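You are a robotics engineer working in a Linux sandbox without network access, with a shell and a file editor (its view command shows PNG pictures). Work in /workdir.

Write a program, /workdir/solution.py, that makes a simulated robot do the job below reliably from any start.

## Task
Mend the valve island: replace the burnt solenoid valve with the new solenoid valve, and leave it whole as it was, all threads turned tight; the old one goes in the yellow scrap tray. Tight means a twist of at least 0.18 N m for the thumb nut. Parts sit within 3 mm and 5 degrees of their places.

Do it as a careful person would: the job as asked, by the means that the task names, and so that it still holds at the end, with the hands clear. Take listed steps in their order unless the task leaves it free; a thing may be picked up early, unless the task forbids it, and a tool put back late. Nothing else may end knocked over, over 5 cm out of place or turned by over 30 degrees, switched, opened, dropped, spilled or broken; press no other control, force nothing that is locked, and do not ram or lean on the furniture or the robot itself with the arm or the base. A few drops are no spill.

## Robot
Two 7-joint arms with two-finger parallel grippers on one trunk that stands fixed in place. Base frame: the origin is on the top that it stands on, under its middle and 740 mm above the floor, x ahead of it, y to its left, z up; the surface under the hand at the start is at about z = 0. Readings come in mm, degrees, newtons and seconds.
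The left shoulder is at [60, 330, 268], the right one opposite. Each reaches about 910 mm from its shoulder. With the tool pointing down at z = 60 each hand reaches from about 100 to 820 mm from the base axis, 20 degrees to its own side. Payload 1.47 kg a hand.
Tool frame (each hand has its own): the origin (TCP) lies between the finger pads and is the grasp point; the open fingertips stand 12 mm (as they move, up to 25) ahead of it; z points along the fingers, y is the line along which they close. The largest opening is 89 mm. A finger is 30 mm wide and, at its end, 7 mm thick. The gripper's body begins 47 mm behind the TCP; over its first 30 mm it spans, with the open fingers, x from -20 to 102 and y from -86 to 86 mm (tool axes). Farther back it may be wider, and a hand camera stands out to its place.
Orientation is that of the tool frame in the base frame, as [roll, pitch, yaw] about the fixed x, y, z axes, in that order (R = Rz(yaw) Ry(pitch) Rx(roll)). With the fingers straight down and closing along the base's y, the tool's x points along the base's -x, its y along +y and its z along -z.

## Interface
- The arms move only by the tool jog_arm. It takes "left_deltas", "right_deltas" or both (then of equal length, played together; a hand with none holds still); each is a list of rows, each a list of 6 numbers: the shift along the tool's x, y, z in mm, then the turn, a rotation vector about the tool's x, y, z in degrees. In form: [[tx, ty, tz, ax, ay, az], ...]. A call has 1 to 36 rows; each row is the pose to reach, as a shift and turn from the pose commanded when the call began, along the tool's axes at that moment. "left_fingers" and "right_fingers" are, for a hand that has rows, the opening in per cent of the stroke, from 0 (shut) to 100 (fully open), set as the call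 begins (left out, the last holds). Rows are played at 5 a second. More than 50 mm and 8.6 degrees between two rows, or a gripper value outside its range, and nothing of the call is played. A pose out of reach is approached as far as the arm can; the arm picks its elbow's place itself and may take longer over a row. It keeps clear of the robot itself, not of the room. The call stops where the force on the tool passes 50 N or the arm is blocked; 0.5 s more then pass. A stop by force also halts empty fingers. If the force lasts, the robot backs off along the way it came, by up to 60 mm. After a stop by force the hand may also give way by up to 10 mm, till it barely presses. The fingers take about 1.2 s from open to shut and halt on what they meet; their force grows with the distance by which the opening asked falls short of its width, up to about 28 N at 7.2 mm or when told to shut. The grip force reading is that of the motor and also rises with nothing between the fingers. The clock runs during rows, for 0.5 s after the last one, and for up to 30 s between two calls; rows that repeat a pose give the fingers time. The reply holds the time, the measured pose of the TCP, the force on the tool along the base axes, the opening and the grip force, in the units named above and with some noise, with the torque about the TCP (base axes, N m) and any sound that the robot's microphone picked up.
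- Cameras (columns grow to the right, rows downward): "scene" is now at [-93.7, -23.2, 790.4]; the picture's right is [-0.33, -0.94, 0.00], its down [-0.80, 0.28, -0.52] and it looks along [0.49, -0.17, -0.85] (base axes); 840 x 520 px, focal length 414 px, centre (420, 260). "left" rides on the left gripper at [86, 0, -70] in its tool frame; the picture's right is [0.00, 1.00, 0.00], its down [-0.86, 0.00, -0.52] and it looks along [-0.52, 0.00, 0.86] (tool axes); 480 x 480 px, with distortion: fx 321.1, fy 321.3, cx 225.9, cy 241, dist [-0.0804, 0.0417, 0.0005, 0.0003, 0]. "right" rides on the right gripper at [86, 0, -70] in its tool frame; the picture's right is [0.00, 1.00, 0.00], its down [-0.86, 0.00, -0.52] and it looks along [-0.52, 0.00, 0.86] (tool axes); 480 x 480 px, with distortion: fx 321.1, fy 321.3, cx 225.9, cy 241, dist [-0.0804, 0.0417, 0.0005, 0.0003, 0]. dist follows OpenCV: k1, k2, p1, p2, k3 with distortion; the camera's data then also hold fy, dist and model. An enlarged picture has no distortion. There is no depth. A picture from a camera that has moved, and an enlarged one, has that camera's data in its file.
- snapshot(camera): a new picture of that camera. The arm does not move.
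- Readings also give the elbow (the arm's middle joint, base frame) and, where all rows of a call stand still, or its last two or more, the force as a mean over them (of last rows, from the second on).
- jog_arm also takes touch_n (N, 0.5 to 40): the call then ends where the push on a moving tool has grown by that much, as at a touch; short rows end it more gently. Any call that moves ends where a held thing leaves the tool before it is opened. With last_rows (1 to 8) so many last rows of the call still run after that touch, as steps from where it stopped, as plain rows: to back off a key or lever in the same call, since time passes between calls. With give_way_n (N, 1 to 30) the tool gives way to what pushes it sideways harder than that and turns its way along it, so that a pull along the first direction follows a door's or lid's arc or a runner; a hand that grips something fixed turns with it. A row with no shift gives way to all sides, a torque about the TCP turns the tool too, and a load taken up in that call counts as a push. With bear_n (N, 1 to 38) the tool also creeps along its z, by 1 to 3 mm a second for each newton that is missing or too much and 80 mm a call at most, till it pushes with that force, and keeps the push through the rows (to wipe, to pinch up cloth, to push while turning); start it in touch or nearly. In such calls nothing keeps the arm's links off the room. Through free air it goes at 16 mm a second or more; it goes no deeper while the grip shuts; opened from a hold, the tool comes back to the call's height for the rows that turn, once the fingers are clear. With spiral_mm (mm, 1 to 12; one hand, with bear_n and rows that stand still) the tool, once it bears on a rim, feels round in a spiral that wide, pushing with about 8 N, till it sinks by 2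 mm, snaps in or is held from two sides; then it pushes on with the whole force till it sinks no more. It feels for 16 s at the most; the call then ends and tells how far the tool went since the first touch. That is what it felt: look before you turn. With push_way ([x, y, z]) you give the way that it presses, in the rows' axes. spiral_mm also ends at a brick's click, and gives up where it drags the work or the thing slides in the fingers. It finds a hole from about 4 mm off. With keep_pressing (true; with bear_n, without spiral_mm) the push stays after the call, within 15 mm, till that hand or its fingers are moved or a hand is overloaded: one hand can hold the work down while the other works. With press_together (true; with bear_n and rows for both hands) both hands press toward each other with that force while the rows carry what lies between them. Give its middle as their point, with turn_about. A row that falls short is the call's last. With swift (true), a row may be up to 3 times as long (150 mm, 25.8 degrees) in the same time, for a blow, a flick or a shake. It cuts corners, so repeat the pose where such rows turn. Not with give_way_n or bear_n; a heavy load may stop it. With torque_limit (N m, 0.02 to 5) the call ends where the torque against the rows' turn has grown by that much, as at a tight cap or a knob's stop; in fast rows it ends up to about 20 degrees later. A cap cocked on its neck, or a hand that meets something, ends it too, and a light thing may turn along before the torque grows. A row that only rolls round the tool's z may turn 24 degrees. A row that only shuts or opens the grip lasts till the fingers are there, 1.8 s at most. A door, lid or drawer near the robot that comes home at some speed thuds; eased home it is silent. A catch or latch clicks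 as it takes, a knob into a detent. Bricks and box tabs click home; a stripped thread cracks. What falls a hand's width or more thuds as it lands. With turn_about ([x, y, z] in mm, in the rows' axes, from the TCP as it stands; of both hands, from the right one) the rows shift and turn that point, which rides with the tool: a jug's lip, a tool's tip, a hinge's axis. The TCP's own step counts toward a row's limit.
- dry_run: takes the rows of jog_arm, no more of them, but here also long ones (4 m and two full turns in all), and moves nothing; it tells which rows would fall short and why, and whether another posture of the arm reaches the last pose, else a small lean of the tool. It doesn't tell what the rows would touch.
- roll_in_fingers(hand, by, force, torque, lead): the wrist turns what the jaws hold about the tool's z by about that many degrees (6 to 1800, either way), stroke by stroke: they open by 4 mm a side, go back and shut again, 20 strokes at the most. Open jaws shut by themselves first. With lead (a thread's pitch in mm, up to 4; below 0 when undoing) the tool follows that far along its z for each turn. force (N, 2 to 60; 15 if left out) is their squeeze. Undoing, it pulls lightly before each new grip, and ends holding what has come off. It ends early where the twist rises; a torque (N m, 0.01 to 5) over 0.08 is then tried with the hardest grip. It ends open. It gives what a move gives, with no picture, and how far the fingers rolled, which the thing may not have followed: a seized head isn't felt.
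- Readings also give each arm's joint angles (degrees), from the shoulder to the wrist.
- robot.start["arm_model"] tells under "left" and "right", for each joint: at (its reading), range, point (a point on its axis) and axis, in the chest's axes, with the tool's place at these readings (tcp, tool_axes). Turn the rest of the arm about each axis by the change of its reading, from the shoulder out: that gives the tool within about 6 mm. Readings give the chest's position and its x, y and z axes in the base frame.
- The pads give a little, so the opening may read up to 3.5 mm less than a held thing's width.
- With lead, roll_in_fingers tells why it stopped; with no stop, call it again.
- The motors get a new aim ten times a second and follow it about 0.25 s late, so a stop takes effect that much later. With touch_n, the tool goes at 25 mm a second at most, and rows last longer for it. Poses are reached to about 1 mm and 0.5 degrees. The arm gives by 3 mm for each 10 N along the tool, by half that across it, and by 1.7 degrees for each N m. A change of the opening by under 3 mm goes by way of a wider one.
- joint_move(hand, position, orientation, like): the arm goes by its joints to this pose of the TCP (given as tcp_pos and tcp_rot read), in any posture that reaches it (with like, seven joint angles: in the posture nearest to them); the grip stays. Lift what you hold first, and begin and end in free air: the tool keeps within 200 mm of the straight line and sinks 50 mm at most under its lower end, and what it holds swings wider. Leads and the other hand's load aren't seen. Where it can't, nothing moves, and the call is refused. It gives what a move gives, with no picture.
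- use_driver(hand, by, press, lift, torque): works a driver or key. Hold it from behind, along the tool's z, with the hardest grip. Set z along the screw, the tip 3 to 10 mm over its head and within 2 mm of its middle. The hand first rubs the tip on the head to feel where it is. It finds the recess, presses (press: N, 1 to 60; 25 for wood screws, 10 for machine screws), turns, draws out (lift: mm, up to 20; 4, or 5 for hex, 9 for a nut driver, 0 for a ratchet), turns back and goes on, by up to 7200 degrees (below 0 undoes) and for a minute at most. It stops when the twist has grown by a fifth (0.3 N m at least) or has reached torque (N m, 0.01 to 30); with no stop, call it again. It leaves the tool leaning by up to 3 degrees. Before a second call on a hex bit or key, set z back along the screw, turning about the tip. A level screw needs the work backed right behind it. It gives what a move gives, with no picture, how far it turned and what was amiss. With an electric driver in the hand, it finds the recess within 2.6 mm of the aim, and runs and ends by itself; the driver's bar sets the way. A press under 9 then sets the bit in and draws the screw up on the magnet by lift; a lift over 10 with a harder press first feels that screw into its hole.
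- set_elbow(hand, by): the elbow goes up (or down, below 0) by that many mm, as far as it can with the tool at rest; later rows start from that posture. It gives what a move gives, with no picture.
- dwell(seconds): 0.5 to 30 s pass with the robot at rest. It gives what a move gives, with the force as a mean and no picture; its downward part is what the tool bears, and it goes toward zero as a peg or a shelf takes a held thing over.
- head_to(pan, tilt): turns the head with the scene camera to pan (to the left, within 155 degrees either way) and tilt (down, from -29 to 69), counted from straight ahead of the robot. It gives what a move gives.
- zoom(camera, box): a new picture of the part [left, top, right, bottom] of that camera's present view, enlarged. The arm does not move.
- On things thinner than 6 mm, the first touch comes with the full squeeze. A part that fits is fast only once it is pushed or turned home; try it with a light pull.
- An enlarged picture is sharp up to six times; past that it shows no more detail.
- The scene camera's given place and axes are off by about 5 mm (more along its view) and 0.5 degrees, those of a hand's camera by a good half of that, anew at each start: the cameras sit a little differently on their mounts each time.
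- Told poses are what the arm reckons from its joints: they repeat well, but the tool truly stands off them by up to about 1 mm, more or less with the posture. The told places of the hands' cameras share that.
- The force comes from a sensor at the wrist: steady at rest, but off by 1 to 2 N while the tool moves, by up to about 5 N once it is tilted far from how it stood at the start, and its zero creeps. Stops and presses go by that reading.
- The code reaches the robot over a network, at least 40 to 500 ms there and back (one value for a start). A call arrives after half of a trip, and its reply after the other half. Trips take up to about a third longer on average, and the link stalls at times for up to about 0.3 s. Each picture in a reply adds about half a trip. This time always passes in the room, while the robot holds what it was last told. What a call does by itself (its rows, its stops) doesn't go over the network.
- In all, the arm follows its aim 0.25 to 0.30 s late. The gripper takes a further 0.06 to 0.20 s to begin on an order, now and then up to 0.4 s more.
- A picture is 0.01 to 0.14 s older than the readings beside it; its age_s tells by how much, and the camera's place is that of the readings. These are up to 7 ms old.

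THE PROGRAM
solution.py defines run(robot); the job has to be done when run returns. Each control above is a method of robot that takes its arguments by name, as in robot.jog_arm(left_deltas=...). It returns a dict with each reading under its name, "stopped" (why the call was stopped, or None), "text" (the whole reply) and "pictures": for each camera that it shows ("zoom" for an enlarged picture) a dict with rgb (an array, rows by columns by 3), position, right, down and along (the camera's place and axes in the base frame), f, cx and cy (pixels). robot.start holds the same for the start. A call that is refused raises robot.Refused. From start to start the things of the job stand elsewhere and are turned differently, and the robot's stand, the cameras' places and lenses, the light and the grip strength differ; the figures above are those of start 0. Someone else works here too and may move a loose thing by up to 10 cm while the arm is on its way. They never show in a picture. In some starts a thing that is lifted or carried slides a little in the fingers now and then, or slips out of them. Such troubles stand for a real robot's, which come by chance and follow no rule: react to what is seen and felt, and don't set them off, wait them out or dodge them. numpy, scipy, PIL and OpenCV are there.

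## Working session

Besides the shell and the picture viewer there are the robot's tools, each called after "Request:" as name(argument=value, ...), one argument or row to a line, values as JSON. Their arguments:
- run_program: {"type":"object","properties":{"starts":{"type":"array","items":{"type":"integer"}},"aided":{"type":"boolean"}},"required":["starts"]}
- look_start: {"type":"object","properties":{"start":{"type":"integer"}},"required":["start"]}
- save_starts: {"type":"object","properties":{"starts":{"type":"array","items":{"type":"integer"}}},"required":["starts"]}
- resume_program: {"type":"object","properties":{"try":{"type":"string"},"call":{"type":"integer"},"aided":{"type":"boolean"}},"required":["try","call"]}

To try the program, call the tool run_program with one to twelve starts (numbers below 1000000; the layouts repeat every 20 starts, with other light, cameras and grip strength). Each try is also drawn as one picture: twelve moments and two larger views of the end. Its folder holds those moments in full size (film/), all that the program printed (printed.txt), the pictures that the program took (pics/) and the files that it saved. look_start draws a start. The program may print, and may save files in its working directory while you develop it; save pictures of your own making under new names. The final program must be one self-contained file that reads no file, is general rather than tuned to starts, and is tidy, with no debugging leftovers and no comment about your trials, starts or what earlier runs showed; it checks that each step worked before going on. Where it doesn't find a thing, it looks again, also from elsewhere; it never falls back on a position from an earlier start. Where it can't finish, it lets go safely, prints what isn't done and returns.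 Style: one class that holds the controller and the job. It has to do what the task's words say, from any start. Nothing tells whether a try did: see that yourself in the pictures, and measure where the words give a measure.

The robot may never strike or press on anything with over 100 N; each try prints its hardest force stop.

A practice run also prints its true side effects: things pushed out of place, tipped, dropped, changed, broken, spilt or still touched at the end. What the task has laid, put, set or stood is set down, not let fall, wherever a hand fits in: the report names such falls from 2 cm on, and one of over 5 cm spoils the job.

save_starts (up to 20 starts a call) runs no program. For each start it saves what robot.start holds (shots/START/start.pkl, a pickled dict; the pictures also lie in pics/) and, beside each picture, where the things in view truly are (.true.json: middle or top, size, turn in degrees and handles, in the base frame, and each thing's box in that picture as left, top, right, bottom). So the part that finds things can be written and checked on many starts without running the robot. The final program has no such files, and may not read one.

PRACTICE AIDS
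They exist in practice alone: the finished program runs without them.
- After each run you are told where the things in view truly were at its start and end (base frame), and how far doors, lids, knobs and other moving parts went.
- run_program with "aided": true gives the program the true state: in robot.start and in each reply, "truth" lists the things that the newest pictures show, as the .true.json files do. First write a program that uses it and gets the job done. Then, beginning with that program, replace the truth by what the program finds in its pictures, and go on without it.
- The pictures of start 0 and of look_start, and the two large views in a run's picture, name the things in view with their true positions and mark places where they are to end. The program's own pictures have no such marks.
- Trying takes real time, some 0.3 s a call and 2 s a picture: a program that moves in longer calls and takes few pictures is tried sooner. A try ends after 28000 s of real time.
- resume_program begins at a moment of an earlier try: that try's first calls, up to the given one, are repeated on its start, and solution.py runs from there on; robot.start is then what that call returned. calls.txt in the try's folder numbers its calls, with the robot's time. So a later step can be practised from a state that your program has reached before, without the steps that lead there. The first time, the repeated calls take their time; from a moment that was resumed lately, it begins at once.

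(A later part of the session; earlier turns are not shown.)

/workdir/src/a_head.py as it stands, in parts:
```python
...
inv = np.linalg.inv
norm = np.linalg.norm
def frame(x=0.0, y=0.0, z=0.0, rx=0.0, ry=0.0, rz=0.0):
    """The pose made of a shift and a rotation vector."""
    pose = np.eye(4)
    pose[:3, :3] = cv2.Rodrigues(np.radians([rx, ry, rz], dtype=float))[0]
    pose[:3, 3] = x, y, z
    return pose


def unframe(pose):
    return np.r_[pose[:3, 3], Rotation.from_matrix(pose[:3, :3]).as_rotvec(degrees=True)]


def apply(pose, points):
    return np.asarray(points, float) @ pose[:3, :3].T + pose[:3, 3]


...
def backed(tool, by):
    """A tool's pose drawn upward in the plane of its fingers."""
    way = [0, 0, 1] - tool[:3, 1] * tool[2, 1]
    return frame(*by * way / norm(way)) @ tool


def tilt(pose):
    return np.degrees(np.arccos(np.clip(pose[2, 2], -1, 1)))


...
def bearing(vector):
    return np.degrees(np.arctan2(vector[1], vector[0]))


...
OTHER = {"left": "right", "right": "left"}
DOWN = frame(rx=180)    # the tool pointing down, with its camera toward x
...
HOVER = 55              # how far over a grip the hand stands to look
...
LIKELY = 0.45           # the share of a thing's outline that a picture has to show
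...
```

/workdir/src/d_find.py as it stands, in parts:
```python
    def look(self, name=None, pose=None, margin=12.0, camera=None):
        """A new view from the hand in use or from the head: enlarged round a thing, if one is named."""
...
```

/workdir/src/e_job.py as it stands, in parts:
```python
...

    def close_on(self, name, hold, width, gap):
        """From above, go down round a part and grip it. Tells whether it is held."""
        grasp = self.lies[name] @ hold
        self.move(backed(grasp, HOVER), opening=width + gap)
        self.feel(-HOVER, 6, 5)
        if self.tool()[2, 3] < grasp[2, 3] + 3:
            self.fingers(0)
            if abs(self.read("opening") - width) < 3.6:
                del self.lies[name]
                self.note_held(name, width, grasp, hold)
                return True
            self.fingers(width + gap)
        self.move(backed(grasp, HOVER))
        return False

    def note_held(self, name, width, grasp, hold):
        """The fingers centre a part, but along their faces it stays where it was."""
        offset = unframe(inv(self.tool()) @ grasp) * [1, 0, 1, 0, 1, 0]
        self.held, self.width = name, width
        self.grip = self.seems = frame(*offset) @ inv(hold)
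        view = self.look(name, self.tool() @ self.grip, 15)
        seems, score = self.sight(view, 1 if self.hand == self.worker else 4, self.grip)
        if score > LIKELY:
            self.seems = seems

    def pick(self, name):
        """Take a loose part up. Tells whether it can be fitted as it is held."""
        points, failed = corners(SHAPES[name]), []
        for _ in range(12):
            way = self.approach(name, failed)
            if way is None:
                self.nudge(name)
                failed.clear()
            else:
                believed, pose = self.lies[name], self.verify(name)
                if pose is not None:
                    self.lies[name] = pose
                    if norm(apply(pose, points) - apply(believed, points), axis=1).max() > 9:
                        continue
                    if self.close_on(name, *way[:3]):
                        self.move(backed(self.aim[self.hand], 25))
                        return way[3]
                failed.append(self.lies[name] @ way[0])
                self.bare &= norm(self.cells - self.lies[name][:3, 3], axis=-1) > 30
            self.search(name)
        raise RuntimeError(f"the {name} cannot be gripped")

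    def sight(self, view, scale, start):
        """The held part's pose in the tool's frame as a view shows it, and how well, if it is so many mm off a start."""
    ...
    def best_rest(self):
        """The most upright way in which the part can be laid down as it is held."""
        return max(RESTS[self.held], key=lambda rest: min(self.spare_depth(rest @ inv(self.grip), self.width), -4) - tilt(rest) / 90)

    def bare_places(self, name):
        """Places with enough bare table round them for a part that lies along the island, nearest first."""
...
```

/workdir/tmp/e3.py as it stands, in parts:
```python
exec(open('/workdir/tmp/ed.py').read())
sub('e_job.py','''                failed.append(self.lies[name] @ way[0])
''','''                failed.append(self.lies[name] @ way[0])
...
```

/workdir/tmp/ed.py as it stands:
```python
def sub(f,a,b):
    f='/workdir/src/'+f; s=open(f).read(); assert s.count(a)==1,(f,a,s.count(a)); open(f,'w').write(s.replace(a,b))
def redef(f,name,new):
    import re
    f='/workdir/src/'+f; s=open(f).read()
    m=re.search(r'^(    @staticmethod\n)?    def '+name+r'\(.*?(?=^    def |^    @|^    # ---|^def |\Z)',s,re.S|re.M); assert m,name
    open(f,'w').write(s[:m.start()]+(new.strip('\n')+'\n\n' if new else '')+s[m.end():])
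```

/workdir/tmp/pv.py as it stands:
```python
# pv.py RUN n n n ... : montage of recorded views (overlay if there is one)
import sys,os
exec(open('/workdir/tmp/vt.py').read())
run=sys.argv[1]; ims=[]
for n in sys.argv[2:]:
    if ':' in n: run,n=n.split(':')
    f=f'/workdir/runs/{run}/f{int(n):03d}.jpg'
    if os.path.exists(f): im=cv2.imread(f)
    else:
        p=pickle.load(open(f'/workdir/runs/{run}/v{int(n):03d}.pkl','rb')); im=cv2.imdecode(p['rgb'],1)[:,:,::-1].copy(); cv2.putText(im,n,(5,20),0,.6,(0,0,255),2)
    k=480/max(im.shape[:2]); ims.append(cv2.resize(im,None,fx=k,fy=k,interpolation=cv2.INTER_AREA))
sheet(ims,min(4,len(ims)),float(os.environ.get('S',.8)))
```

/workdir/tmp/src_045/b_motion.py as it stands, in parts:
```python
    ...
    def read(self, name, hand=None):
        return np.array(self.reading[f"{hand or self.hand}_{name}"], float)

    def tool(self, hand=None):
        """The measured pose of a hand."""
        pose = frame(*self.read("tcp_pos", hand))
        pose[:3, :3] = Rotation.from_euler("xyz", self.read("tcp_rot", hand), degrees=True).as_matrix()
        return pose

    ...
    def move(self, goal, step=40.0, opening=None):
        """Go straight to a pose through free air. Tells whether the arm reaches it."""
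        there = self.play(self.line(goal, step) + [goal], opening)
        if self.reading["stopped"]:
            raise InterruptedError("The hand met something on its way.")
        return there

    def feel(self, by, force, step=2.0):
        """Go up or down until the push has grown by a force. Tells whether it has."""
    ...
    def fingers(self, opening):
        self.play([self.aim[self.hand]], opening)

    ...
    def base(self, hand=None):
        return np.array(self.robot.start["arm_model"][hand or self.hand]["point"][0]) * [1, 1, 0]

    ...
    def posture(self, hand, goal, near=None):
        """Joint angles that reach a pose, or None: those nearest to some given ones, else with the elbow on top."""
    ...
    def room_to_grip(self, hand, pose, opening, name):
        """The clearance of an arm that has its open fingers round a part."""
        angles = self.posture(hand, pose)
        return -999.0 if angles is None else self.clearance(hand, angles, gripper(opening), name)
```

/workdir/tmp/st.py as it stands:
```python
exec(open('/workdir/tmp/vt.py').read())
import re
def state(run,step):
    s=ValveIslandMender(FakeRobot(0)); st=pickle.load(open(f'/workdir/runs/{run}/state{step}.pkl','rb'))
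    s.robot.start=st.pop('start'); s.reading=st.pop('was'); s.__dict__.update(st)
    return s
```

```bash
cd /workdir; awk '/^STEP 11/{on=1} on' runs/046_start504/log.txt | grep -vE "flat|look (right|left|scene)|cpu" | sed -E 's/  +/ /g; s/ F\[[^]]*\] Tz[-0-9.]*//' | cut -c1-170 | sed -n 8,70p
```

```text
#660 t1719 pick/search/examine/reach/swing r [ -0.3 -119.5 212. ] h175.2 t9.9 op32.3 
#662 t1724 pick/search/examine/reach/swing r [ 50.8 -155.5 211.9] h-65.2 t10.0 op32.3 
 ident3 bridge 0.71 d[-0.1 0. 0.1 0. -0.1 -0. ] at [ 35.4 -122.8 10. ] x[ 0.97 -0.26 0. ] z[-0.26 -0.97 0. ] err[ 0.3 -0.2 0. ] truetilt90
 FOUND bridge [ 35.4 -122.8 10. ] x[ 0.97 -0.26 0. ] z[-0.26 -0.97 0. ]
#664 t1741 pick/approach/reach/swing r [ 83. -155.4 81.5] h-15.0 t0.2 op32.3 
 grasp bridge right hold[55. 16.6 19. ] z[ 0. -1. 0.] y[0. 0. 1.] w18 gap22 fit False
 verify bridge right d[-0.1 0. 0.6 0. 0.1 0. ] at [ 35.1 -123.3 10. ] x[ 0.97 -0.26 0. ] z[-0.26 -0.97 0. ] err[ 0.1 -0.7 0. ]
#666 t1744 pick/close_on/move r {'fingers': 45.11} [ 83.3 -155.2 81.4] h-15.1 t0.2 op40.3 
#667 t1747 pick/close_on/feel r {'touch_n': 6} [ 83.5 -156.1 26.8] h-15.1 t0.2 op40.3 
#668 t1748 pick/close_on/fingers r {'fingers': 0} [ 83.5 -156.1 26.8] h-15.1 t0.2 op17.9 
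 pose bridge 0.76 d[ 0.8 0.4 0.2 -0. -0. -0. ] at [ 35.9 -123.7 10.4] x[ 0.97 -0.26 -0. ] z[-0.26 -0.97 -0. ] err[ 0.2 -0.4 0.4] truetilt90
#670 t1750 pick/move r [ 83.4 -156.1 51.9] h-15.1 t0.1 op17.9 held[ 1. -0. 0.] tilt90 
#671 t1752 rearrange/hand_over/reach/move r [ 83.1 -155.8 200.2] h-15.1 t0.1 op17.9 held[ 0. -1. 0.] tilt90 
#672 t1755 rearrange/hand_over/reach/swing r [-147.1 104.1 194.8] h-179.2 t46.0 op17.9 held[ 1. -0. -0.] tilt45 
 DROP bridge at [-95.4 103.7 163. ] x[-0.99 -0.02 0.12] z[0.07 0.7 0.71]
#673 t1756 rearrange/hand_over/reach/swing r {'fingers': 25.56} [-147.4 104. 195.6] h-179.2 t46.1 op23.2 held[ 102. -124. 121.] tilt180 
#674 t1758 rearrange/hand_over/reach/swing r {'fingers': 0} [-147.4 104. 195.5] h-179.2 t46.1 op0.0 held[ 102. -124. 120.] tilt180 
#675 t1759 recover/fingers r {'fingers': 28.44} [-147.4 104. 195.5] h-179.2 t46.1 op24.7 
#676 t1761 recover/feel r {'touch_n': 15} [-149.6 82.2 216.6] h-179.2 t46.1 op24.7 
#677 t1763 recover/fingers r {'fingers': 99.56} [-149.7 82.3 216.5] h-179.2 t46.1 op88.5 
#678 t1765 recover/search/viewpoints/reach/swing r [-95.6 63.7 232.6] h90.2 t9.9 op88.5 
 ident1 bridge 0.82 d[ 1.7 12.2 34. 0. 0. -179.9] at [-216. 110.1 28.2] x[-0.79 0.61 0. ] z[ 0. 0. -1.] err[ 0. -1.2 0.1] truetilt180
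#681 t1793 recover/search/examine/reach/swing r [-225.3 144.8 221.4] h106.3 t10.0 op88.5 
#683 t1797 recover/search/examine/reach/swing r [-240.6 84.1 220.8] h-133.9 t9.9 op88.5 
#685 t1802 recover/search/examine/reach/swing r [-180.8 101.8 220.9] h-13.7 t10.0 op88.5 
 ident3 bridge 0.90 d[ 0. 0.8 0. -0. 0. -0.1] at [-215.5 110.8 28.2] x[-0.79 0.61 0. ] z[ 0. 0. -1.] err[ 0.5 -0.5 0.1] truetilt180
 FOUND bridge [-215.5 110.8 28.2] x[-0.79 0.61 0. ] z[ 0. 0. -1.]
#687 t1823 pick/approach/reach/swing r [-171.5 77.4 81.6] h142.4 t0.1 op88.5 
 grasp bridge right hold[-55. -0. 1.5] z[0. 0. 1.] y[ 0. 1. -0.] w20 gap22 fit False
 verify bridge right d[ 0.6 -0. 0. -0. -0. 0. ] at [-216. 111.1 28.2] x[-0.79 0.61 0. ] z[ 0. 0. -1.] err[ 0. -0.2 0.1]
#689 t1826 pick/close_on/move r {'fingers': 47.33} [-171.9 77.7 81.7] h142.3 t0.1 op42.2 
#690 t1830 pick/close_on/feel r {'touch_n': 6} [-172.2 78.1 26.4] h142.3 t0.1 op42.2 
#691 t1831 pick/close_on/fingers r {'fingers': 0} [-172.2 78.1 26.5] h142.3 t0.1 op20.1 
 pose bridge 0.69 d[ 0.1 -0.2 0.5 -0. -0.1 -0. ] at [-215.8 111.6 27.7] x[-0.79 0.61 -0. ] z[ 0. -0. -1.] err[ 0.2 0.2 -0.4] truetilt180
#693 t1832 pick/move r [-172.5 77.6 51.5] h142.3 t0.1 op20.1 held[0. 0. 0.] tilt180 
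#694 t1834 rearrange/hand_over/reach/move r [-172.5 77.5 69.8] h142.3 t0.1 op20.1 held[-1. 0. 0.] tilt180 
#695 t1835 rearrange/hand_over/reach/swing r [-115.3 0.2 219.6] h94.0 t0.1 op20.1 held[-0. -1. 0.] tilt180 
#696 t1839 rearrange/hand_over/reach/swing r [-67.3 112.4 189.2] h-104.9 t49.9 op20.1 held[-0. -0. -0.] tilt130 
 pose bridge 0.74 d[-0.1 -0. 0.5 -0. -0.1 -0. ] at [-80.8 59.1 189.4] x[-0.26 -0.97 -0.01] z[-0.74 0.2 -0.64] err[-1.1 0.1 -0.7] truetilt130
 pose bridge 0.71 d[-1.3 0. 0.6 -0. 0.3 0. ] at [-80.7 60.4 189.3] x[-0.25 -0.97 -0. ] z[-0.74 0.2 -0.64] err[-0.9 1.3 -0.7] truetilt130
 regard bridge still
#698 t1843 rearrange/hand_over/pass_over/reach/swing l [-152.7 21.1 232. ] h-104.9 t40.1 op88.9 
#699 t1845 rearrange/hand_over/pass_over/close_on/move l {'fingers': 49.56} [-152.7 21.2 232.2] h-104.9 t40.2 op44.8 
#700 t1848 rearrange/hand_over/pass_over/close_on/feel l {'touch_n': 6} [-118.6 11.7 190.3] h-104.9 t40.1 op44.8 
#701 t1849 rearrange/hand_over/pass_over/close_on/fingers l {'fingers': 0} [-118.7 11.7 190.3] h-104.9 t40.1 op17.9 
 pose bridge 0.63 d[ 3.3 0.3 0.6 -0. 0. 0.7] at [-81.5 55.9 190. ] x[-0.26 -0.96 0. ] z[-0.74 0.2 -0.64] err[-1.8 -3. -0.1] truetilt130
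#703 t1851 rearrange/hand_over/pass_over/release/fingers r {'fingers': 51.78} [-67.4 112.3 189. ] h-105.3 t49.9 op46.0 
#704 t1852 rearrange/hand_over/pass_over/release/move r [-26. 101.5 224.1] h-105.2 t49.9 op46.0 
#705 t1856 rearrange/hand_over/pass_over/use/park/travel/reach/swing r [ 86.2 -95.3 590.5] h49.8 t0.2 op46.0 
FAILED RuntimeError('there is no room for the bridge') go:1615 <lambda>:1493 carry:1654 carry:1315 rearrange:1280 put_aside:1242
#706 t1888 let_go/feel l {'touch_n': 4} [-46.3 -6.9 100.7] h-104.8 t40.1 op17.9 STOP26 force 
#707 t1890 let_go/fingers l {'fingers': 29.44} [-46. -7.3 101. ] h-104.9 t40.2 op26.2 
#708 t1891 let_go l [-46.4 -7.2 220.7] h-104.8 t40.2 op25.8 
```

```bash
cd /workdir && awk '/^STEP 11/{on=1} on' runs/046_start508/log.txt | grep -vE "flat|look (right|left|scene)|cpu|examine|ident1" | sed -E 's/  +/ /g; s/ Tz[-0-9.]*//' | cut -c1-185 | sed -n 12,90p
```

```text
 DROP bridge at [113. -59.1 161. ] x[0.81 0.55 0.2 ] z[ 0.57 -0.82 -0.04]
#375 t936 rearrange/hand_over/reach/swing r {'fingers': 25.56} [165.7 -46.2 187.4] h34.2 t11.5 F[ 0.4 -0.4 0.7] op23.1 held[ -1. 5. 153.] tilt90 heard: thud
#376 t938 rearrange/hand_over/reach/swing r {'fingers': 0} [165.6 -46.2 187.3] h34.2 t11.5 F[ 0.5 -0.5 0.6] op0.0 held[ -1. 5. 153.] tilt90 
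#377 t939 recover/fingers r {'fingers': 28.44} [165.6 -46.2 187.3] h34.2 t11.5 F[ 0.4 -0.4 0.6] op24.7 
#378 t941 recover/feel r {'touch_n': 15} [166. -46.7 218.1] h34.2 t11.5 F[ 0.5 -0.4 0.6] op24.7 
#379 t943 recover/fingers r {'fingers': 99.56} [166. -46.7 217.9] h34.2 t11.5 F[ 0.5 -0.4 0.6] op88.4 
#380 t945 recover/search/viewpoints/reach/swing r [ 97.2 -94.8 241. ] h66.8 t10.0 F[ 0.7 -0.4 0.4] op88.4 
 ident3 bridge 0.90 d[-0.1 0. 0.6 0. -0.2 -0. ] at [136.6 -41.6 10. ] x[0.82 0.57 0. ] z[ 0.57 -0.82 0. ] err[ 0.3 -0.1 0. ] truetilt90
 FOUND bridge [136.6 -41.6 10. ] x[0.82 0.57 0. ] z[ 0.57 -0.82 0. ]
#389 t1003 pick/approach/reach/swing r [192.8 -26. 81.7] h34.7 t0.2 F[ 0.6 -0.2 0.8] op88.4 
 grasp bridge right hold[55. 16.6 19. ] z[ 0. -1. 0.] y[0. 0. 1.] w18 gap22 fit False
 verify bridge right d[ 0. 0. -0.1 0. 0. 0. ] at [136.6 -41.4 10. ] x[0.82 0.57 0. ] z[ 0.57 -0.82 0. ] err[0.2 0.1 0. ]
#391 t1006 pick/close_on/move r {'fingers': 45.11} [192.9 -26.1 81.9] h34.6 t0.2 F[ 0.6 -0.4 0.5] op39.5 
#392 t1009 pick/close_on/feel r {'touch_n': 6} [192.4 -26.1 26.9] h34.6 t0.2 F[ 0.6 -0.5 0.9] op39.5 
#393 t1010 pick/close_on/fingers r {'fingers': 0} [192.4 -26.1 27.1] h34.6 t0.2 F[ 0.7 -0.1 0.6] op17.9 
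 pose bridge 0.83 d[-0. -0.1 0.2 -0. 0. 0.3] at [136.7 -41.7 9.9] x[0.82 0.57 0.01] z[ 0.57 -0.82 0. ] err[ 1.1 0.5 -0.1] truetilt90
#395 t1012 pick/move r [192.4 -26.1 51.9] h34.6 t0.2 F[ 0.6 -0.4 -0.3] op17.9 held[-0. -0. -0.] tilt90 
#396 t1014 rearrange/hand_over/reach/move r [192.3 -26.2 200.9] h34.6 t0.1 F[ 0.5 -0.5 -0.1] op17.9 held[-0. -0. 0.] tilt90 
#397 t1017 rearrange/hand_over/reach/swing r [-90.2 99.9 199.8] h-164.6 t50.0 F[-0.1 -0.6 -0.1] op17.9 held[-0. -0. -0.] tilt40 
#398 t1018 rearrange/hand_over/reach/move r [-89.2 99.9 155.8] h-164.6 t50.0 F[ 0.6 -0.6 -0.2] op17.9 held[ 0. -1. -1.] tilt40 
 pose bridge 0.67 d[-0.1 -0.5 0.1 -0. -0. -0.2] at [-36.9 115.6 129.8] x[-0.96 -0.26 0. ] z[-0.17 0.62 0.77] err[-0.4 1.6 -0.4] truetilt40
 pose bridge 0.63 d[-0.9 -1.5 -0.1 -0. -0. -0.6] at [-36.3 116.4 129.1] x[-0.97 -0.26 -0. ] z[-0.17 0.62 0.77] err[ 0.2 2.4 -1.1] truetilt40
 regard bridge still
#400 t1022 rearrange/hand_over/pass_over/reach/swing l [ -5.8 182. 260.1] h35.5 t48.6 F[0.4 1.1 0.7] op88.9 
#401 t1023 rearrange/hand_over/pass_over/reach/move l [ -6.4 181.9 196.7] h35.7 t48.4 F[0.3 1.3 0.6] op88.9 
#402 t1025 rearrange/hand_over/pass_over/close_on/move l {'fingers': 51.78} [ -5.8 181.7 196.6] h35.7 t48.4 F[0.4 1. 0.6] op46.3 
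#403 t1028 rearrange/hand_over/pass_over/close_on/feel l {'touch_n': 6} [ 3.3 147.1 154.2] h35.7 t48.4 F[0.4 1.3 0.8] op46.3 
#404 t1030 rearrange/hand_over/pass_over/close_on/fingers l {'fingers': 0} [ 3.2 147.2 154.3] h35.8 t48.4 F[1.4 0.7 0.4] op20.0 
 pose bridge 0.86 d[ 0.3 0.8 -5.4 0. 0. 0. ] at [-36.1 111. 126.6] x[-0.96 -0.27 0. ] z[-0.17 0.62 0.77] err[-0.2 -3.7 -2.6] truetilt40
#406 t1031 rearrange/hand_over/pass_over/release/fingers r {'fingers': 49.56} [-89.1 100.1 155.5] h-164.6 t50.1 F[ 0.5 -0.2 0.7] op43.9 
#407 t1032 rearrange/hand_over/pass_over/release/move r [-77.9 59.1 191.1] h-164.7 t50.1 F[ 0.5 -0.4 0.7] op43.9 
#408 t1034 rearrange/hand_over/pass_over/use/park/travel/reach/move r [-78.4 58.9 260.5] h-164.6 t50.1 F[ 0.6 -0.1 0.3] op43.9 
#409 t1037 rearrange/hand_over/pass_over/use/park/travel/reach/swing r [ 232.4 -144.8 590.1] h36.0 t0.1 F[ 0.6 -0.2 0.5] op43.9 
#410 t1041 rearrange/put_aside/set_down/reach/swing l [ 167.2 -100.6 115.4] h0.2 t30.2 F[-0.1 1.4 0.4] op20.0 held[-1. -1. 2.] tilt0 
#411 t1042 rearrange/put_aside/set_down/reach/move l [ 166.8 -100.6 72.1] h0.2 t30.2 F[-0.3 1.1 0.4] op20.0 held[-0. -1. 2.] tilt0 
 pose bridge 0.84 d[ 0.2 0.8 -0.1 -0. -0.2 -0. ] at [ 119.2 -101.7 35. ] x[-1. -0. 0.] z[0. 0. 1.] err[-0.5 -2.5 -3.9] truetilt0
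 pose bridge 0.83 d[ 0.3 0.8 -0.1 -0. -0.3 -0. ] at [ 119.1 -101.7 35. ] x[-1. -0. 0.] z[0. 0. 1.] err[-0.5 -2.5 -3.9] truetilt0
 regard bridge still
#413 t1044 rearrange/put_aside/set_down/move l [ 166.8 -100.4 71.7] h0.2 t30.2 F[-0.2 0.9 0.6] op20.0 held[-1. -1. 2.] tilt0 
#414 t1046 rearrange/put_aside/set_down/feel l {'touch_n': 5} [ 166.3 -100.3 45.1] h0.2 t30.2 F[-0.4 1.2 0.6] op20.0 held[-0. -1. 2.] tilt0 
#415 t1048 rearrange/put_aside/set_down/feel l {'touch_n': 3} [ 167.7 -100.9 33.5] h0.2 t30.2 F[-0.1 1.1 0.7] op20.0 held[-1. -1. 2.] tilt0 STOP10 force 
#416 t1049 rearrange/put_aside/set_down/release/fingers l {'fingers': 36.22} [ 167.2 -100.1 33.4] h0.2 t30.3 F[-0.3 1.3 0.3] op32.0 
#417 t1051 rearrange/put_aside/set_down/release/move l [ 167. -100.6 88. ] h-0.1 t30.1 F[-0.1 1.4 0.3] op32.0 
#418 t1054 rearrange/search/use/park/travel/reach/swing l [-182.1 140.7 590.2] h-3.4 t0.1 F[-0.1 0.5 -0.2] op32.0 
#419 t1057 rearrange/search/viewpoints/reach/swing r [ 99.9 -135.6 226.5] h61.4 t10.0 F[ 0.6 -0.4 0.3] op43.9 
 ident3 bridge 0.95 d[-0.2 0.1 0. 0. 0. -0.1] at [120.7 -99.1 -0. ] x[-1. -0. 0.] z[0. 0. 1.] err[0.4 0.7 0.1] truetilt0
 FOUND bridge [120.7 -99.1 -0. ] x[-1. -0. 0.] z[0. 0. 1.]
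#428 t1130 pick/approach/reach/swing r [120.6 -99.2 93.3] h179.9 t0.2 F[ 0.4 -0.1 0.5] op43.9 
 grasp bridge right hold[ 0. 0. 38.5] z[ 0. -0. -1.] y[ 0. -1. 0.] w20 gap22 fit True
 verify bridge right d[0.5 0.1 0. 0. 0. 0. ] at [120.2 -99.2 -0. ] x[-1. -0. 0.] z[0. 0. 1.] err[-0.2 0.6 0.1]
#430 t1133 pick/close_on/move r {'fingers': 47.33} [120.5 -99.2 93.3] h179.9 t0.2 F[ 0.4 -0.1 0.4] op41.6 
#431 t1136 pick/close_on/feel r {'touch_n': 6} [119.9 -99.3 38.5] h179.9 t0.2 F[ 0.6 -0.2 0.4] op41.6 
#432 t1138 pick/close_on/fingers r {'fingers': 0} [119.9 -99.2 38.6] h179.9 t0.2 F[ 0.6 -0.1 0.5] op20.0 
 pose bridge 0.19 d[ 0.3 -0.2 0.2 0. 0.1 0. ] at [119.9 -99.1 0.2] x[-1. 0. -0.] z[-0. 0. 1.] err[87.2 0.8 0.3] truetilt0
#434 t1139 pick/move r [120. -99.7 63.9] h179.9 t0.1 F[ 0.5 -0.2 -0.6] op20.0 held[88. -0. 1.] tilt0 
#435 t1141 plug_in/enter/travel/reach/move r [119.5 -99.4 135.6] h179.8 t0.1 F[ 0.5 -0.2 -0.4] op20.0 held[88. 0. 0.] tilt0 
#436 t1146 plug_in/enter/travel/reach/swing r [ 1. 29.2 135.4] h0.1 t0.1 F[ 0.6 -0.2 -0.3] op20.0 held[88. -0. 1.] tilt0 
#437 t1147 plug_in/enter/travel/reach/move r [ 1. 29.1 135.4] h0.2 t0.1 F[ 0.5 -0.2 -0.4] op20.0 held[88. -0. 1.] tilt0 
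 pose bridge 0.25 d[ 0.4 -0.2 -0.5 -0. -0.5 0. ] at [ 1.1 28.9 96.3] x[1. 0. 0.01] z[-0.01 -0. 1. ] err[-87.5 -0.7 0.4] truetilt0
 pose bridge 0.45 d[-1.1 -0.1 0.2 0. -6.9 0. ] at [-0.5 29. 97. ] x[0.99 0. 0.12] z[-0.12 -0. 0.99] err[-90.6 -0.6 1. ] truetilt0
 pose bridge 0.20 d[-0.7 0.4 -5.6 -0. -3.8 0. ] at [-18.3 29.4 99.7] x[ 0.75 0. -0.66] z[0.66 0. 0.75] err[-97.4 -0.1 0.3] truetilt0
 pose bridge 0.15 d[-1.6 -2.5 0.5 0. -0.3 0. ] at [-10.7 26.6 101. ] x[ 0.87 0. -0.5 ] z[0.5 0. 0.87] err[-92.2 -3. 3.3] truetilt0
 pose bridge 0.38 d[ -3.9 -0.2 4.4 -0. -10.4 -0. ] at [ -7.3 28.9 102.9] x[ 1. 0. -0.08] z[ 0.08 -0. 1. ] err[-94.6 -0.7 6.9] truetilt0
 pose bridge 0.46 d[-1.3 -0.1 0.1 -0. -6.9 0. ] at [-0.6 29. 96.9] x[0.99 0. 0.12] z[-0.12 -0. 0.99] err[-90.7 -0.6 0.9] truetilt0
 pose bridge 0.41 d[-1.9 -0. -2.9 -0. 1.5 -0. ] at [ 4.9 29.1 94.1] x[0.97 0. 0.23] z[-0.23 -0. 0.97] err[-86.8 -0.5 -2.1] truetilt0
 pose bridge 0.36 d[-0.5 -0.2 -1. -0. -4.7 0. ] at [11.1 29. 98.3] x[0.82 0. 0.57] z[-0.57 -0. 0.82] err[-85.4 -0.6 -0.1] truetilt0
 pose bridge 0.50 d[-1.9 1.7 -2.3 -0. -1.5 -0. ] at [15.6 30.9 99.5] x[0.69 0. 0.72] z[-0.72 -0. 0.69] err[-83. 1.3 -0.7] truetilt0
 pose bridge 0.26 d[ 5.8 -0.2 0.5 -0. 3.9 0. ] at [-9.4 29. 89.4] x[ 0.66 0. -0.75] z[0.75 0. 0.66] err[-87.2 -0.6 -11.4] truetilt0
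 pose bridge 0.25 d[ 6.1 0.7 -4.9 -0. 5.3 0. ] at [-6.7 29.9 82.4] x[ 0.81 0. -0.58] z[0.58 0. 0.81] err[-87. 0.3 -16.1] truetilt0
 pose bridge 0.20 d[-0.9 0.5 -1.9 0. 7.2 -0. ] at [-6. 29.7 86. ] x[ 0.93 0. -0.38] z[0.38 0. 0.93] err[-89.1 0.1 -10.9] truetilt0
 pose bridge 0.46 d[-1.5 -0.1 10. -0. -6.8 0. ] at [-0.7 29. 96.8] x[0.99 0. 0.12] z[-0.12 -0. 0.99] err[-90.8 -0.6 0.8] truetilt0
 pose bridge 0.37 d[-0.7 -0.2 1.4 -0. -0.2 -0. ] at [ 5. 29. 88.6] x[0.97 0. 0.26] z[-0.26 -0. 0.97] err[-87.1 -0.6 -7.8] truetilt0
 pose bridge 0.26 d[-0.2 -1.1 2.1 -0. 0.2 0. ] at [ 9.8 28.1 91.1] x[0.87 0. 0.5 ] z[-0.5 -0. 0.87] err[-85.6 -1.5 -6.7] truetilt0
 pose bridge 0.37 d[-7.6 -1.8 -6.2 -0. -2.6 -0. ] at [14.4 27.4 82.7] x[0.68 0. 0.74] z[-0.74 -0. 0.68] err[-84.4 -2.2 -17.7] truetilt0
 pose bridge 0.22 d[-1.4 0. 7. -0. 3.7 -0. ] at [-9.7 29.2 89. ] x[ 0.66 0. -0.75] z[0.75 0. 0.66] err[-87.6 -0.4 -11.7] truetilt0
 pose bridge 0.21 d[1.9 1.1 5.1 0. 3.9 0. ] at [-5.3 30.3 83.3] x[ 0.83 0. -0.56] z[0.56 0. 0.83] err[-85.9 0.7 -15. ] truetilt0
 pose bridge 0.21 d[-2. -1.1 -0.9 0. 1.6 -0. ] at [-6.8 28. 77.2] x[ 0.96 0. -0.29] z[ 0.29 -0. 0.96] err[-91.2 -1.5 -19.3] truetilt0
 pose bridge 0.27 d[ 4.6 -0.4 10.1 -0. -8.8 0. ] at [ 5.3 28.7 86.9] x[0.99 0. 0.15] z[-0.15 -0. 0.99] err[-85.2 -0.9 -9.2] truetilt0
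 pose bridge 0.34 d[ 3.4 -0.1 4.1 -0. -4.8 -0. ] at [ 8.2 29.1 82.3] x[0.94 0. 0.34] z[-0.34 -0. 0.94] err[-85. -0.5 -14.5] truetilt0
```

```bash
cd /workdir && awk '/^#437 /{on=1} on' runs/046_start508/log.txt | grep -vE "flat|look (right|left|scene)|cpu|examine|ident1|  pose " | sed -E 's/  +/ /g; s/ Tz[-0-9.]*//' | cut -c1-165 | head -24; python3 tmp/pv.py 046_start508 429 433 438; python3 - <<'E'
import glob,re,collections,numpy as np
S=collections.defaultdict(list)
for f in sorted(glob.glob('/workdir/runs/0[3-4]*/log.txt')):
    L=open(f).read().split('\n')
    for i,l in enumerate(L[:-1]):
        if 'note_held/look' in l:
            m=re.match(r'\s+pose (.*?) ([\d.]+) d.*?(?:err\[(.*?)\])?(?: truetilt\d+)?$',L[i+1])
            if m: S[m[1],l.split()[1].split('/')[-4] if l.count('/')>2 else '-'].append((float(m[2]),f.split('/')[-2],l.split()[0],m[3]))
for k,v in sorted(S.items()):
    v.sort(key=lambda x:x[0]); print(k,len(v),'median',v[len(v)//2][0],[(a,b[:3]+b[9:],c,d and re.sub(' +',' ',d)) for a,b,c,d in v if a<0.5][:6])
E
```

```text
#437 t1147 plug_in/enter/travel/reach/move r [ 1. 29.1 135.4] h0.2 t0.1 F[ 0.5 -0.2 -0.4] op20.0 held[88. -0. 1.] tilt0 
#440 t1153 recover/feel r {'touch_n': 15} [ 0.6 28.5 165.4] h0.2 t0.1 F[ 0.8 -0.2 -0.5] op20.0 held[83. 0. -1.] tilt0 
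#441 t1154 recover/put_aside/set_down/reach/move r [ 0.3 28.5 200.6] h0.2 t0.1 F[ 0.5 -0.2 -0.4] op20.0 held[83. 0. -0.] tilt0 
#442 t1158 recover/put_aside/set_down/reach/swing r [ 103.5 -100.4 199.9] h179.8 t46.6 F[ 0.6 0.1 -0.6] op20.0 held[ 85. -1. -18.] tilt35 
#443 t1160 recover/put_aside/set_down/reach/move r [ 103.5 -100. 76. ] h179.7 t45.5 F[0.8 0.7 2.4] op20.0 held[ 75. -1. -47.] tilt13 
 regard bridge still
#446 t1165 recover/put_aside/set_down/move r [ 103.5 -100.4 76. ] h179.9 t45.6 F[0.5 0.5 2.1] op20.0 held[ 75. -0. -47.] tilt13 
#447 t1167 recover/put_aside/set_down/feel r {'touch_n': 5} [ 103.3 -100.3 54.5] h-179.6 t44.8 F[ 1.2 -1.2 4.5] op20.0 held[ 69. 0. -56.] tilt6 STOP7 force 
#448 t1168 recover/put_aside/set_down/move r [ 103.1 -100.8 69.4] h-179.5 t45.0 F[ 0.6 0.1 -0.5] op20.0 held[ 69. -1. -55.] tilt6 
#449 t1169 recover/put_aside/set_down/reach/swing r [ 153.7 -100.3 75.8] h-180.0 t46.4 F[ 0.4 -0.1 -0.4] op20.0 held[ 69. -0. -56.] tilt8 
#452 t1174 recover/feel r {'touch_n': 15} [ 153.8 -101.3 105.3] h-180.0 t46.4 F[ 0.4 0. -0.5] op20.0 held[ 74. 0. -69.] tilt8 
#453 t1175 recover/put_aside/set_down/reach/swing r [116.8 -98.3 80. ] h-179.0 t53.9 F[ 0.7 0.3 -0.1] op20.0 held[ 73. -0. -69.] tilt15 stops so far: 1, the hardest 
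#454 t1177 recover/feel r {'touch_n': 15} [117.3 -98.7 109.5] h-178.9 t54.0 F[ 0.4 -0.2 -0.5] op20.0 held[ 74. -0. -69.] tilt15 stops so far: 1, the hardest at 50 N
#455 t1179 recover/put_aside/set_down/reach/swing r [ 91.5 -98.4 84.7] h-179.9 t55.9 F[0.4 0.1 0.3] op20.0 held[ 74. -1. -69.] tilt17 stops so far: 2, the hardest at
#456 t1181 recover/feel r {'touch_n': 15} [ 92.6 -98.1 114.4] h-180.0 t56.5 F[ 0.4 0.1 -0.6] op20.0 held[ 74. -1. -69.] tilt18 stops so far: 2, the hardest at 50 N
#457 t1182 recover/put_aside/set_down/reach/swing r [104.2 -97.1 81.4] h179.8 t54.7 F[-0.4 0.5 -0.6] op20.0 held[ 74. -0. -69.] tilt16 stops so far: 3, the hardest a
#458 t1184 recover/feel r {'touch_n': 15} [104.5 -97.8 111.4] h179.6 t55.0 F[ 0.5 0.1 -0.6] op20.0 held[ 74. -1. -69.] tilt16 stops so far: 3, the hardest at 50 N
#459 t1186 recover/put_aside/set_down/reach/swing r [ 122.3 -105.5 82.2] h178.7 t54.6 F[ 1.9 -0.1 1.3] op20.0 held[ 74. -0. -69.] tilt16 stops so far: 4, the hardest
#460 t1188 recover/feel r {'touch_n': 15} [ 122.5 -105.5 112.3] h178.9 t55.2 F[ 0.4 0.1 -0.4] op20.0 held[ 75. -0. -69.] tilt16 stops so far: 4, the hardest at 50 N
#461 t1189 recover/put_aside/set_down/reach/swing r [ 88. -98.7 82.1] h-179.9 t55.1 F[ 0.6 0. -0.4] op20.0 held[ 74. -0. -69.] tilt16 stops so far: 5, the hardest at
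#462 t1191 recover/feel r {'touch_n': 15} [ 88.2 -98.9 112.7] h-179.8 t55.1 F[ 0.4 0. -0.5] op20.0 held[ 74. 0. -69.] tilt16 stops so far: 5, the hardest at 50 N
#463 t1193 recover/put_aside/set_down/reach/swing r [ 85.7 -98. 85. ] h-179.5 t56.3 F[0.7 0. 0.4] op20.0 held[ 73. -0. -69.] tilt17 stops so far: 6, the hardest at 5
#464 t1195 recover/feel r {'touch_n': 15} [ 86.1 -98.5 114.5] h-179.5 t56.6 F[ 0.5 0.1 -0.7] op20.0 held[ 74. -0. -70.] tilt17 stops so far: 6, the hardest at 50 N
#465 t1196 recover/put_aside/set_down/reach/swing r [101. -98.1 85.8] h-179.7 t56.7 F[1.1 0.1 0.4] op20.0 held[ 74. -1. -69.] tilt18 stops so far: 7, the hardest at 
('bar', 'grip_seated') 50 median 0.58 [(0.49, '036149', '#117', '-0.4 0.2 0.2'), (0.49, '043300', '#122', '-0.8 -0.4 -0.4')]
('bar', 'pass_over') 1 median 0.66 []
('bar', 'pick') 56 median 0.68 []
('bridge', 'grip_seated') 60 median 0.92 []
('bridge', 'pass_over') 24 median 0.85 [(0.43, '044312', '#381', '-1.4 0.8 3. ')]
('bridge', 'pick') 88 median 0.92 [(0.19, '046508', '#433', '87.2 0.8 0.3'), (0.49, '045500', '#56', ' 0.4 -0.3 0.5')]
('burnt valve', 'grip_seated') 49 median 0.66 []
('burnt valve', 'pick') 11 median 0.77 []
('new valve', 'pick') 75 median 0.74 [(0.48, '046504', '#298', '-0.2 0. 0.3')]
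('nut at A', '-') 110 median 0.79 [(0.04, '032115', '#107', ' 0.3 -0.8 18.9')]
('nut at A', 'grip_seated') 110 median 0.76 []
('nut at A', 'pick') 137 median 0.78 [(0.49, '045509', '#89', '-0.8 -1. 1.6'), (0.49, '045509', '#472', '1.5 1.4 1.2')]
```

View /workdir/tmp/a.png

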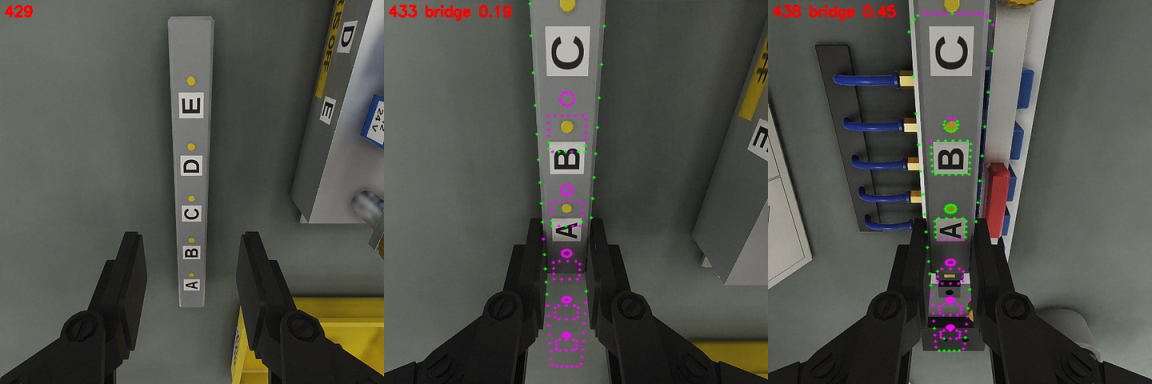

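```bash
cd /workdir && cat > tmp/t43.py <<'E'
exec(open('/workdir/tmp/st.py').read())
s=state('046_start504',99); s0=state('046_start504',1)
print(s.hand,s.worker,s.held,{k:(inv(s.island)@v)[:3,3].round() for k,v in s.lies.items()})
print('bare',s.bare.sum(),s0.bare.sum())
im=np.dstack([s0.bare*255,s.bare*255,s.bare*0]).astype(np.uint8)
for tag,bare in (('now',s.bare),('orig',s0.bare)):
    s.bare=bare; P=s.bare_places('bridge'); L=apply(inv(s.island),P); rest=s.best_rest(); name='bridge'
    holds=sorted(s.holds(name,rest),key=lambda h:h[0])[:2]
    n1=n2=0
    for place in P[::3]:
        for yaw in bearing(s.island[:3,0])+np.array([0,180]):
            pose=frame(*place,rz=yaw)@rest
            a=s.room_to_grip(s.hand,pose@inv(s.grip),s.width+14,name); 
            if a>0:
                b=max(s.room_to_grip(s.worker,pose@h,w+14,name) for _,h,w,_ in holds); n1+=a>18; n2+=a>18 and b>18
                if tag=='orig' and a>10: print('  ',apply(inv(s.island),place).round(),round(yaw),round(a),round(b))
    print(tag,len(P),n1,n2,'rest tilt',tilt(rest),'tool tilt',180-tilt(rest@inv(s.grip)))
    if tag=='orig':
        for l in L: im[int(round((l[0]+600)/10)),int(round((l[1]+380)/10)),2]=255
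cv2.imwrite('/workdir/tmp/a.png',cv2.resize(im.transpose(1,0,2)[::-1],None,fx=7,fy=7,interpolation=cv2.INTER_NEAREST))
E
python3 tmp/t43.py | tail -30
```

```text
left right bridge {'manifold': array([0., 0., 0.]), 'holder': array([0., 0., 0.]), 'valve A': array([-64.,  12.,  25.]), 'valve B': array([-32.,  12.,  25.]), 'valve C': array([ 0., 12., 25.]), 'valve E': array([64., 12., 25.]), 'leaflet': array([-49., 167.,   0.]), 'tray': array([299.,  14.,   0.]), 'burnt valve': array([299.,  14.,   4.]), 'new valve': array([32., 12., 25.]), 'bar': array([ 0.,  0., 58.]), 'nut at A': array([-112.,    0.,   64.]), 'nut at E': array([112.,   0.,  64.])}
bare 5280 5307
now 913 3 0 rest tilt 90.0 tool tilt 0.0
   [-150.  -80.    0.] -45 27 -27
   [-180.  -80.    0.] -45 27 -16
   [-40. -80.   0.] -45 29 29
   [-20. -80.   0.] -45 29 29
   [ -0. -90.   0.] -45 39 39
   [ 20. -80.   0.] -45 29 29
   [  20. -100.    0.] -45 49 49
   [  30. -100.    0.] -45 49 49
   [  40. -100.    0.] -45 47 47
   [ 60. -80.   0.] -45 27 29
   [-430.   21.    0.] -45 15 11
   [-430.   41.    0.] -45 35 -3
   [-430.   51.    0.] -45 44 -9
orig 990 12 8 rest tilt 90.0 tool tilt 0.0
```

View /workdir/tmp/a.png

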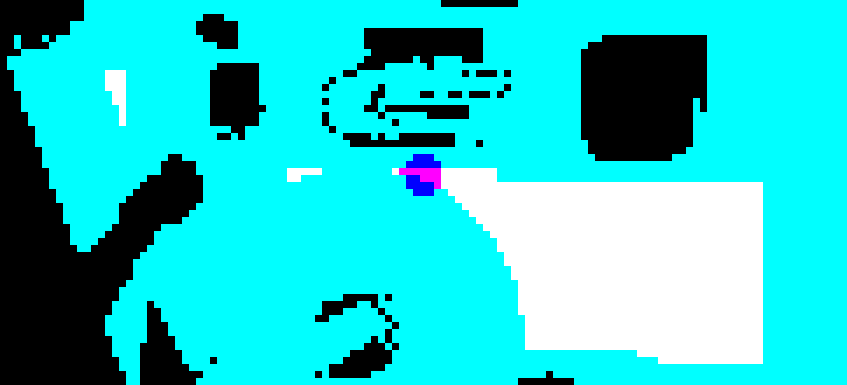

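```bash
cd /workdir && cat > tmp/e4.py <<'E'
exec(open('/workdir/tmp/ed.py').read())
sub('e_job.py','''                self.bare &= norm(self.cells - self.lies[name][:3, 3], axis=-1) > 30
''','')
redef('e_job.py','close_on','''
    def close_on(self, name, hold, width, gap):
        """From above, go down round a part and grip it. Tells whether it is held as meant."""
        grasp = self.lies[name] @ hold
        self.move(backed(grasp, HOVER), opening=width + gap)
        self.feel(-HOVER, 6, 5)
        if self.tool()[2, 3] < grasp[2, 3] + 3:
            self.fingers(0)
            if abs(self.read("opening") - width) < 3.6:
                if self.note_held(name, width, grasp, hold) > LIKELY - 0.1:
                    del self.lies[name]
                    return True
                self.held = None
            self.fingers(width + gap)
        self.move(backed(grasp, HOVER))
        return False
''')
redef('e_job.py','note_held','''
    def note_held(self, name, width, grasp, hold):
        """The fingers centre a part, but along their faces it stays where it was. Tells how well a picture agrees."""
        offset = unframe(inv(self.tool()) @ grasp) * [1, 0, 1, 0, 1, 0]
        self.held, self.width = name, width
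        self.grip = self.seems = frame(*offset) @ inv(hold)
        view = self.look(name, self.tool() @ self.grip, 15)
        seems, score = self.sight(view, 1 if self.hand == self.worker else 4, self.grip)
        if score > LIKELY:
            self.seems = seems
        return score
''')
E
python3 tmp/e4.py
cat > tmp/t44.py <<'E'
import os; os.environ['OMP_NUM_THREADS']=os.environ['OPENBLAS_NUM_THREADS']='1'
exec(open('/workdir/tmp/st.py').read())
import re
a=state('046_start504',99); G=[a.grip, state('046_start504',99).grip]
runs={}
for f in sorted(glob.glob('/workdir/runs/0[34]*/state11.pkl')):
    r=f.split('/')[-2]; runs[int(r.split('start')[1])%20]=r
def one(k):
    s=state(runs[k],11); s.lies['holder']=s.island; s.lies.pop('bridge',None); s.hand=OTHER[s.worker]; s.held='bridge'; s.width=18
    # worker parked
    way=(s.robot.start[s.worker+'_tcp_pos']-s.base(s.worker))*[1,1,0]
    s.reading[s.worker+'_joint angles']=s.posture(s.worker,frame(*s.base(s.worker)+280*way/norm(way)+[0,0,590])@frame(rz=bearing(way))@DOWN)
    out=[]
    for grip in (a.grip, inv(frame(-55,0,15)@frame(ry=30)@frame(z=22)@DOWN), inv(frame(55,0,15)@frame(z=22)@DOWN)):
        s.grip=grip; name='bridge'; rest=s.best_rest(); holds=sorted(s.holds(name,rest),key=lambda h:h[0])[:2]; n=m=0
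        P=s.bare_places(name); P=P[np.argsort(norm(P-s.base(),axis=1))][:360]
        for place in P[::3]:
            for yaw in bearing(s.island[:3,0])+np.array([0,180]):
                pose=frame(*place,rz=yaw)@rest
                x=s.room_to_grip(s.hand,pose@inv(s.grip),s.width+14,name)
                if x>6:
                    b=max(s.room_to_grip(s.worker,pose@h,w+14,name) for _,h,w,_ in holds); n+=x>18 and b>18; m+=b>6
        out.append((n,m))
    return k,runs[k],s.worker,out
from multiprocessing import Pool
for r in Pool(2).map(one,sorted(runs),1): print(r)
E
timeout 560 python3 tmp/t44.py | sed 's/np.int64//g'
```

```text
(0, '045_start500', 'right', [((8), (9)), ((32), (45)), ((4), (12))])
(1, '046_start501', 'right', [((11), (16)), ((32), (49)), ((5), (14))])
(2, '046_start502', 'right', [((5), (5)), ((24), (33)), ((3), (5))])
(3, '045_start503', 'right', [((6), (9)), ((50), (55)), ((16), (16))])
(4, '046_start504', 'right', [((11), (12)), ((36), (48)), ((7), (13))])
(6, '046_start506', 'right', [((8), (15)), ((42), (49)), ((7), (13))])
(7, '045_start507', 'right', [((46), (46)), ((193), (201)), ((129), (135))])
(8, '046_start508', 'right', [((5), (5)), ((25), (35)), ((3), (6))])
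(9, '046_start509', 'right', [((6), (7)), ((23), (36)), ((4), (8))])
(10, '046_start510', 'right', [((4), (4)), ((22), (33)), ((3), (5))])
(11, '046_start511', 'right', [((5), (5)), ((27), (37)), ((2), (6))])
(12, '045_start512', 'left', [((1), (3)), ((30), (36)), ((3), (6))])
(13, '032_start113', 'right', [((7), (11)), ((37), (39)), ((18), (19))])
(14, '036_start174', 'right', [((11), (18)), ((41), (55)), ((10), (18))])
(15, '033_start135', 'right', [((10), (14)), ((36), (52)), ((11), (16))])
(16, '034_start156', 'right', [((28), (34)), ((87), (96)), ((34), (38))])
(17, '043_start317', 'right', [((57), (65)), ((126), (150)), ((53), (66))])
(18, '036_start178', 'right', [((9), (9)), ((32), (43)), ((6), (10))])
(19, '032_start119', 'right', [((13), (22)), ((43), (75)), ((15), (30))])
```

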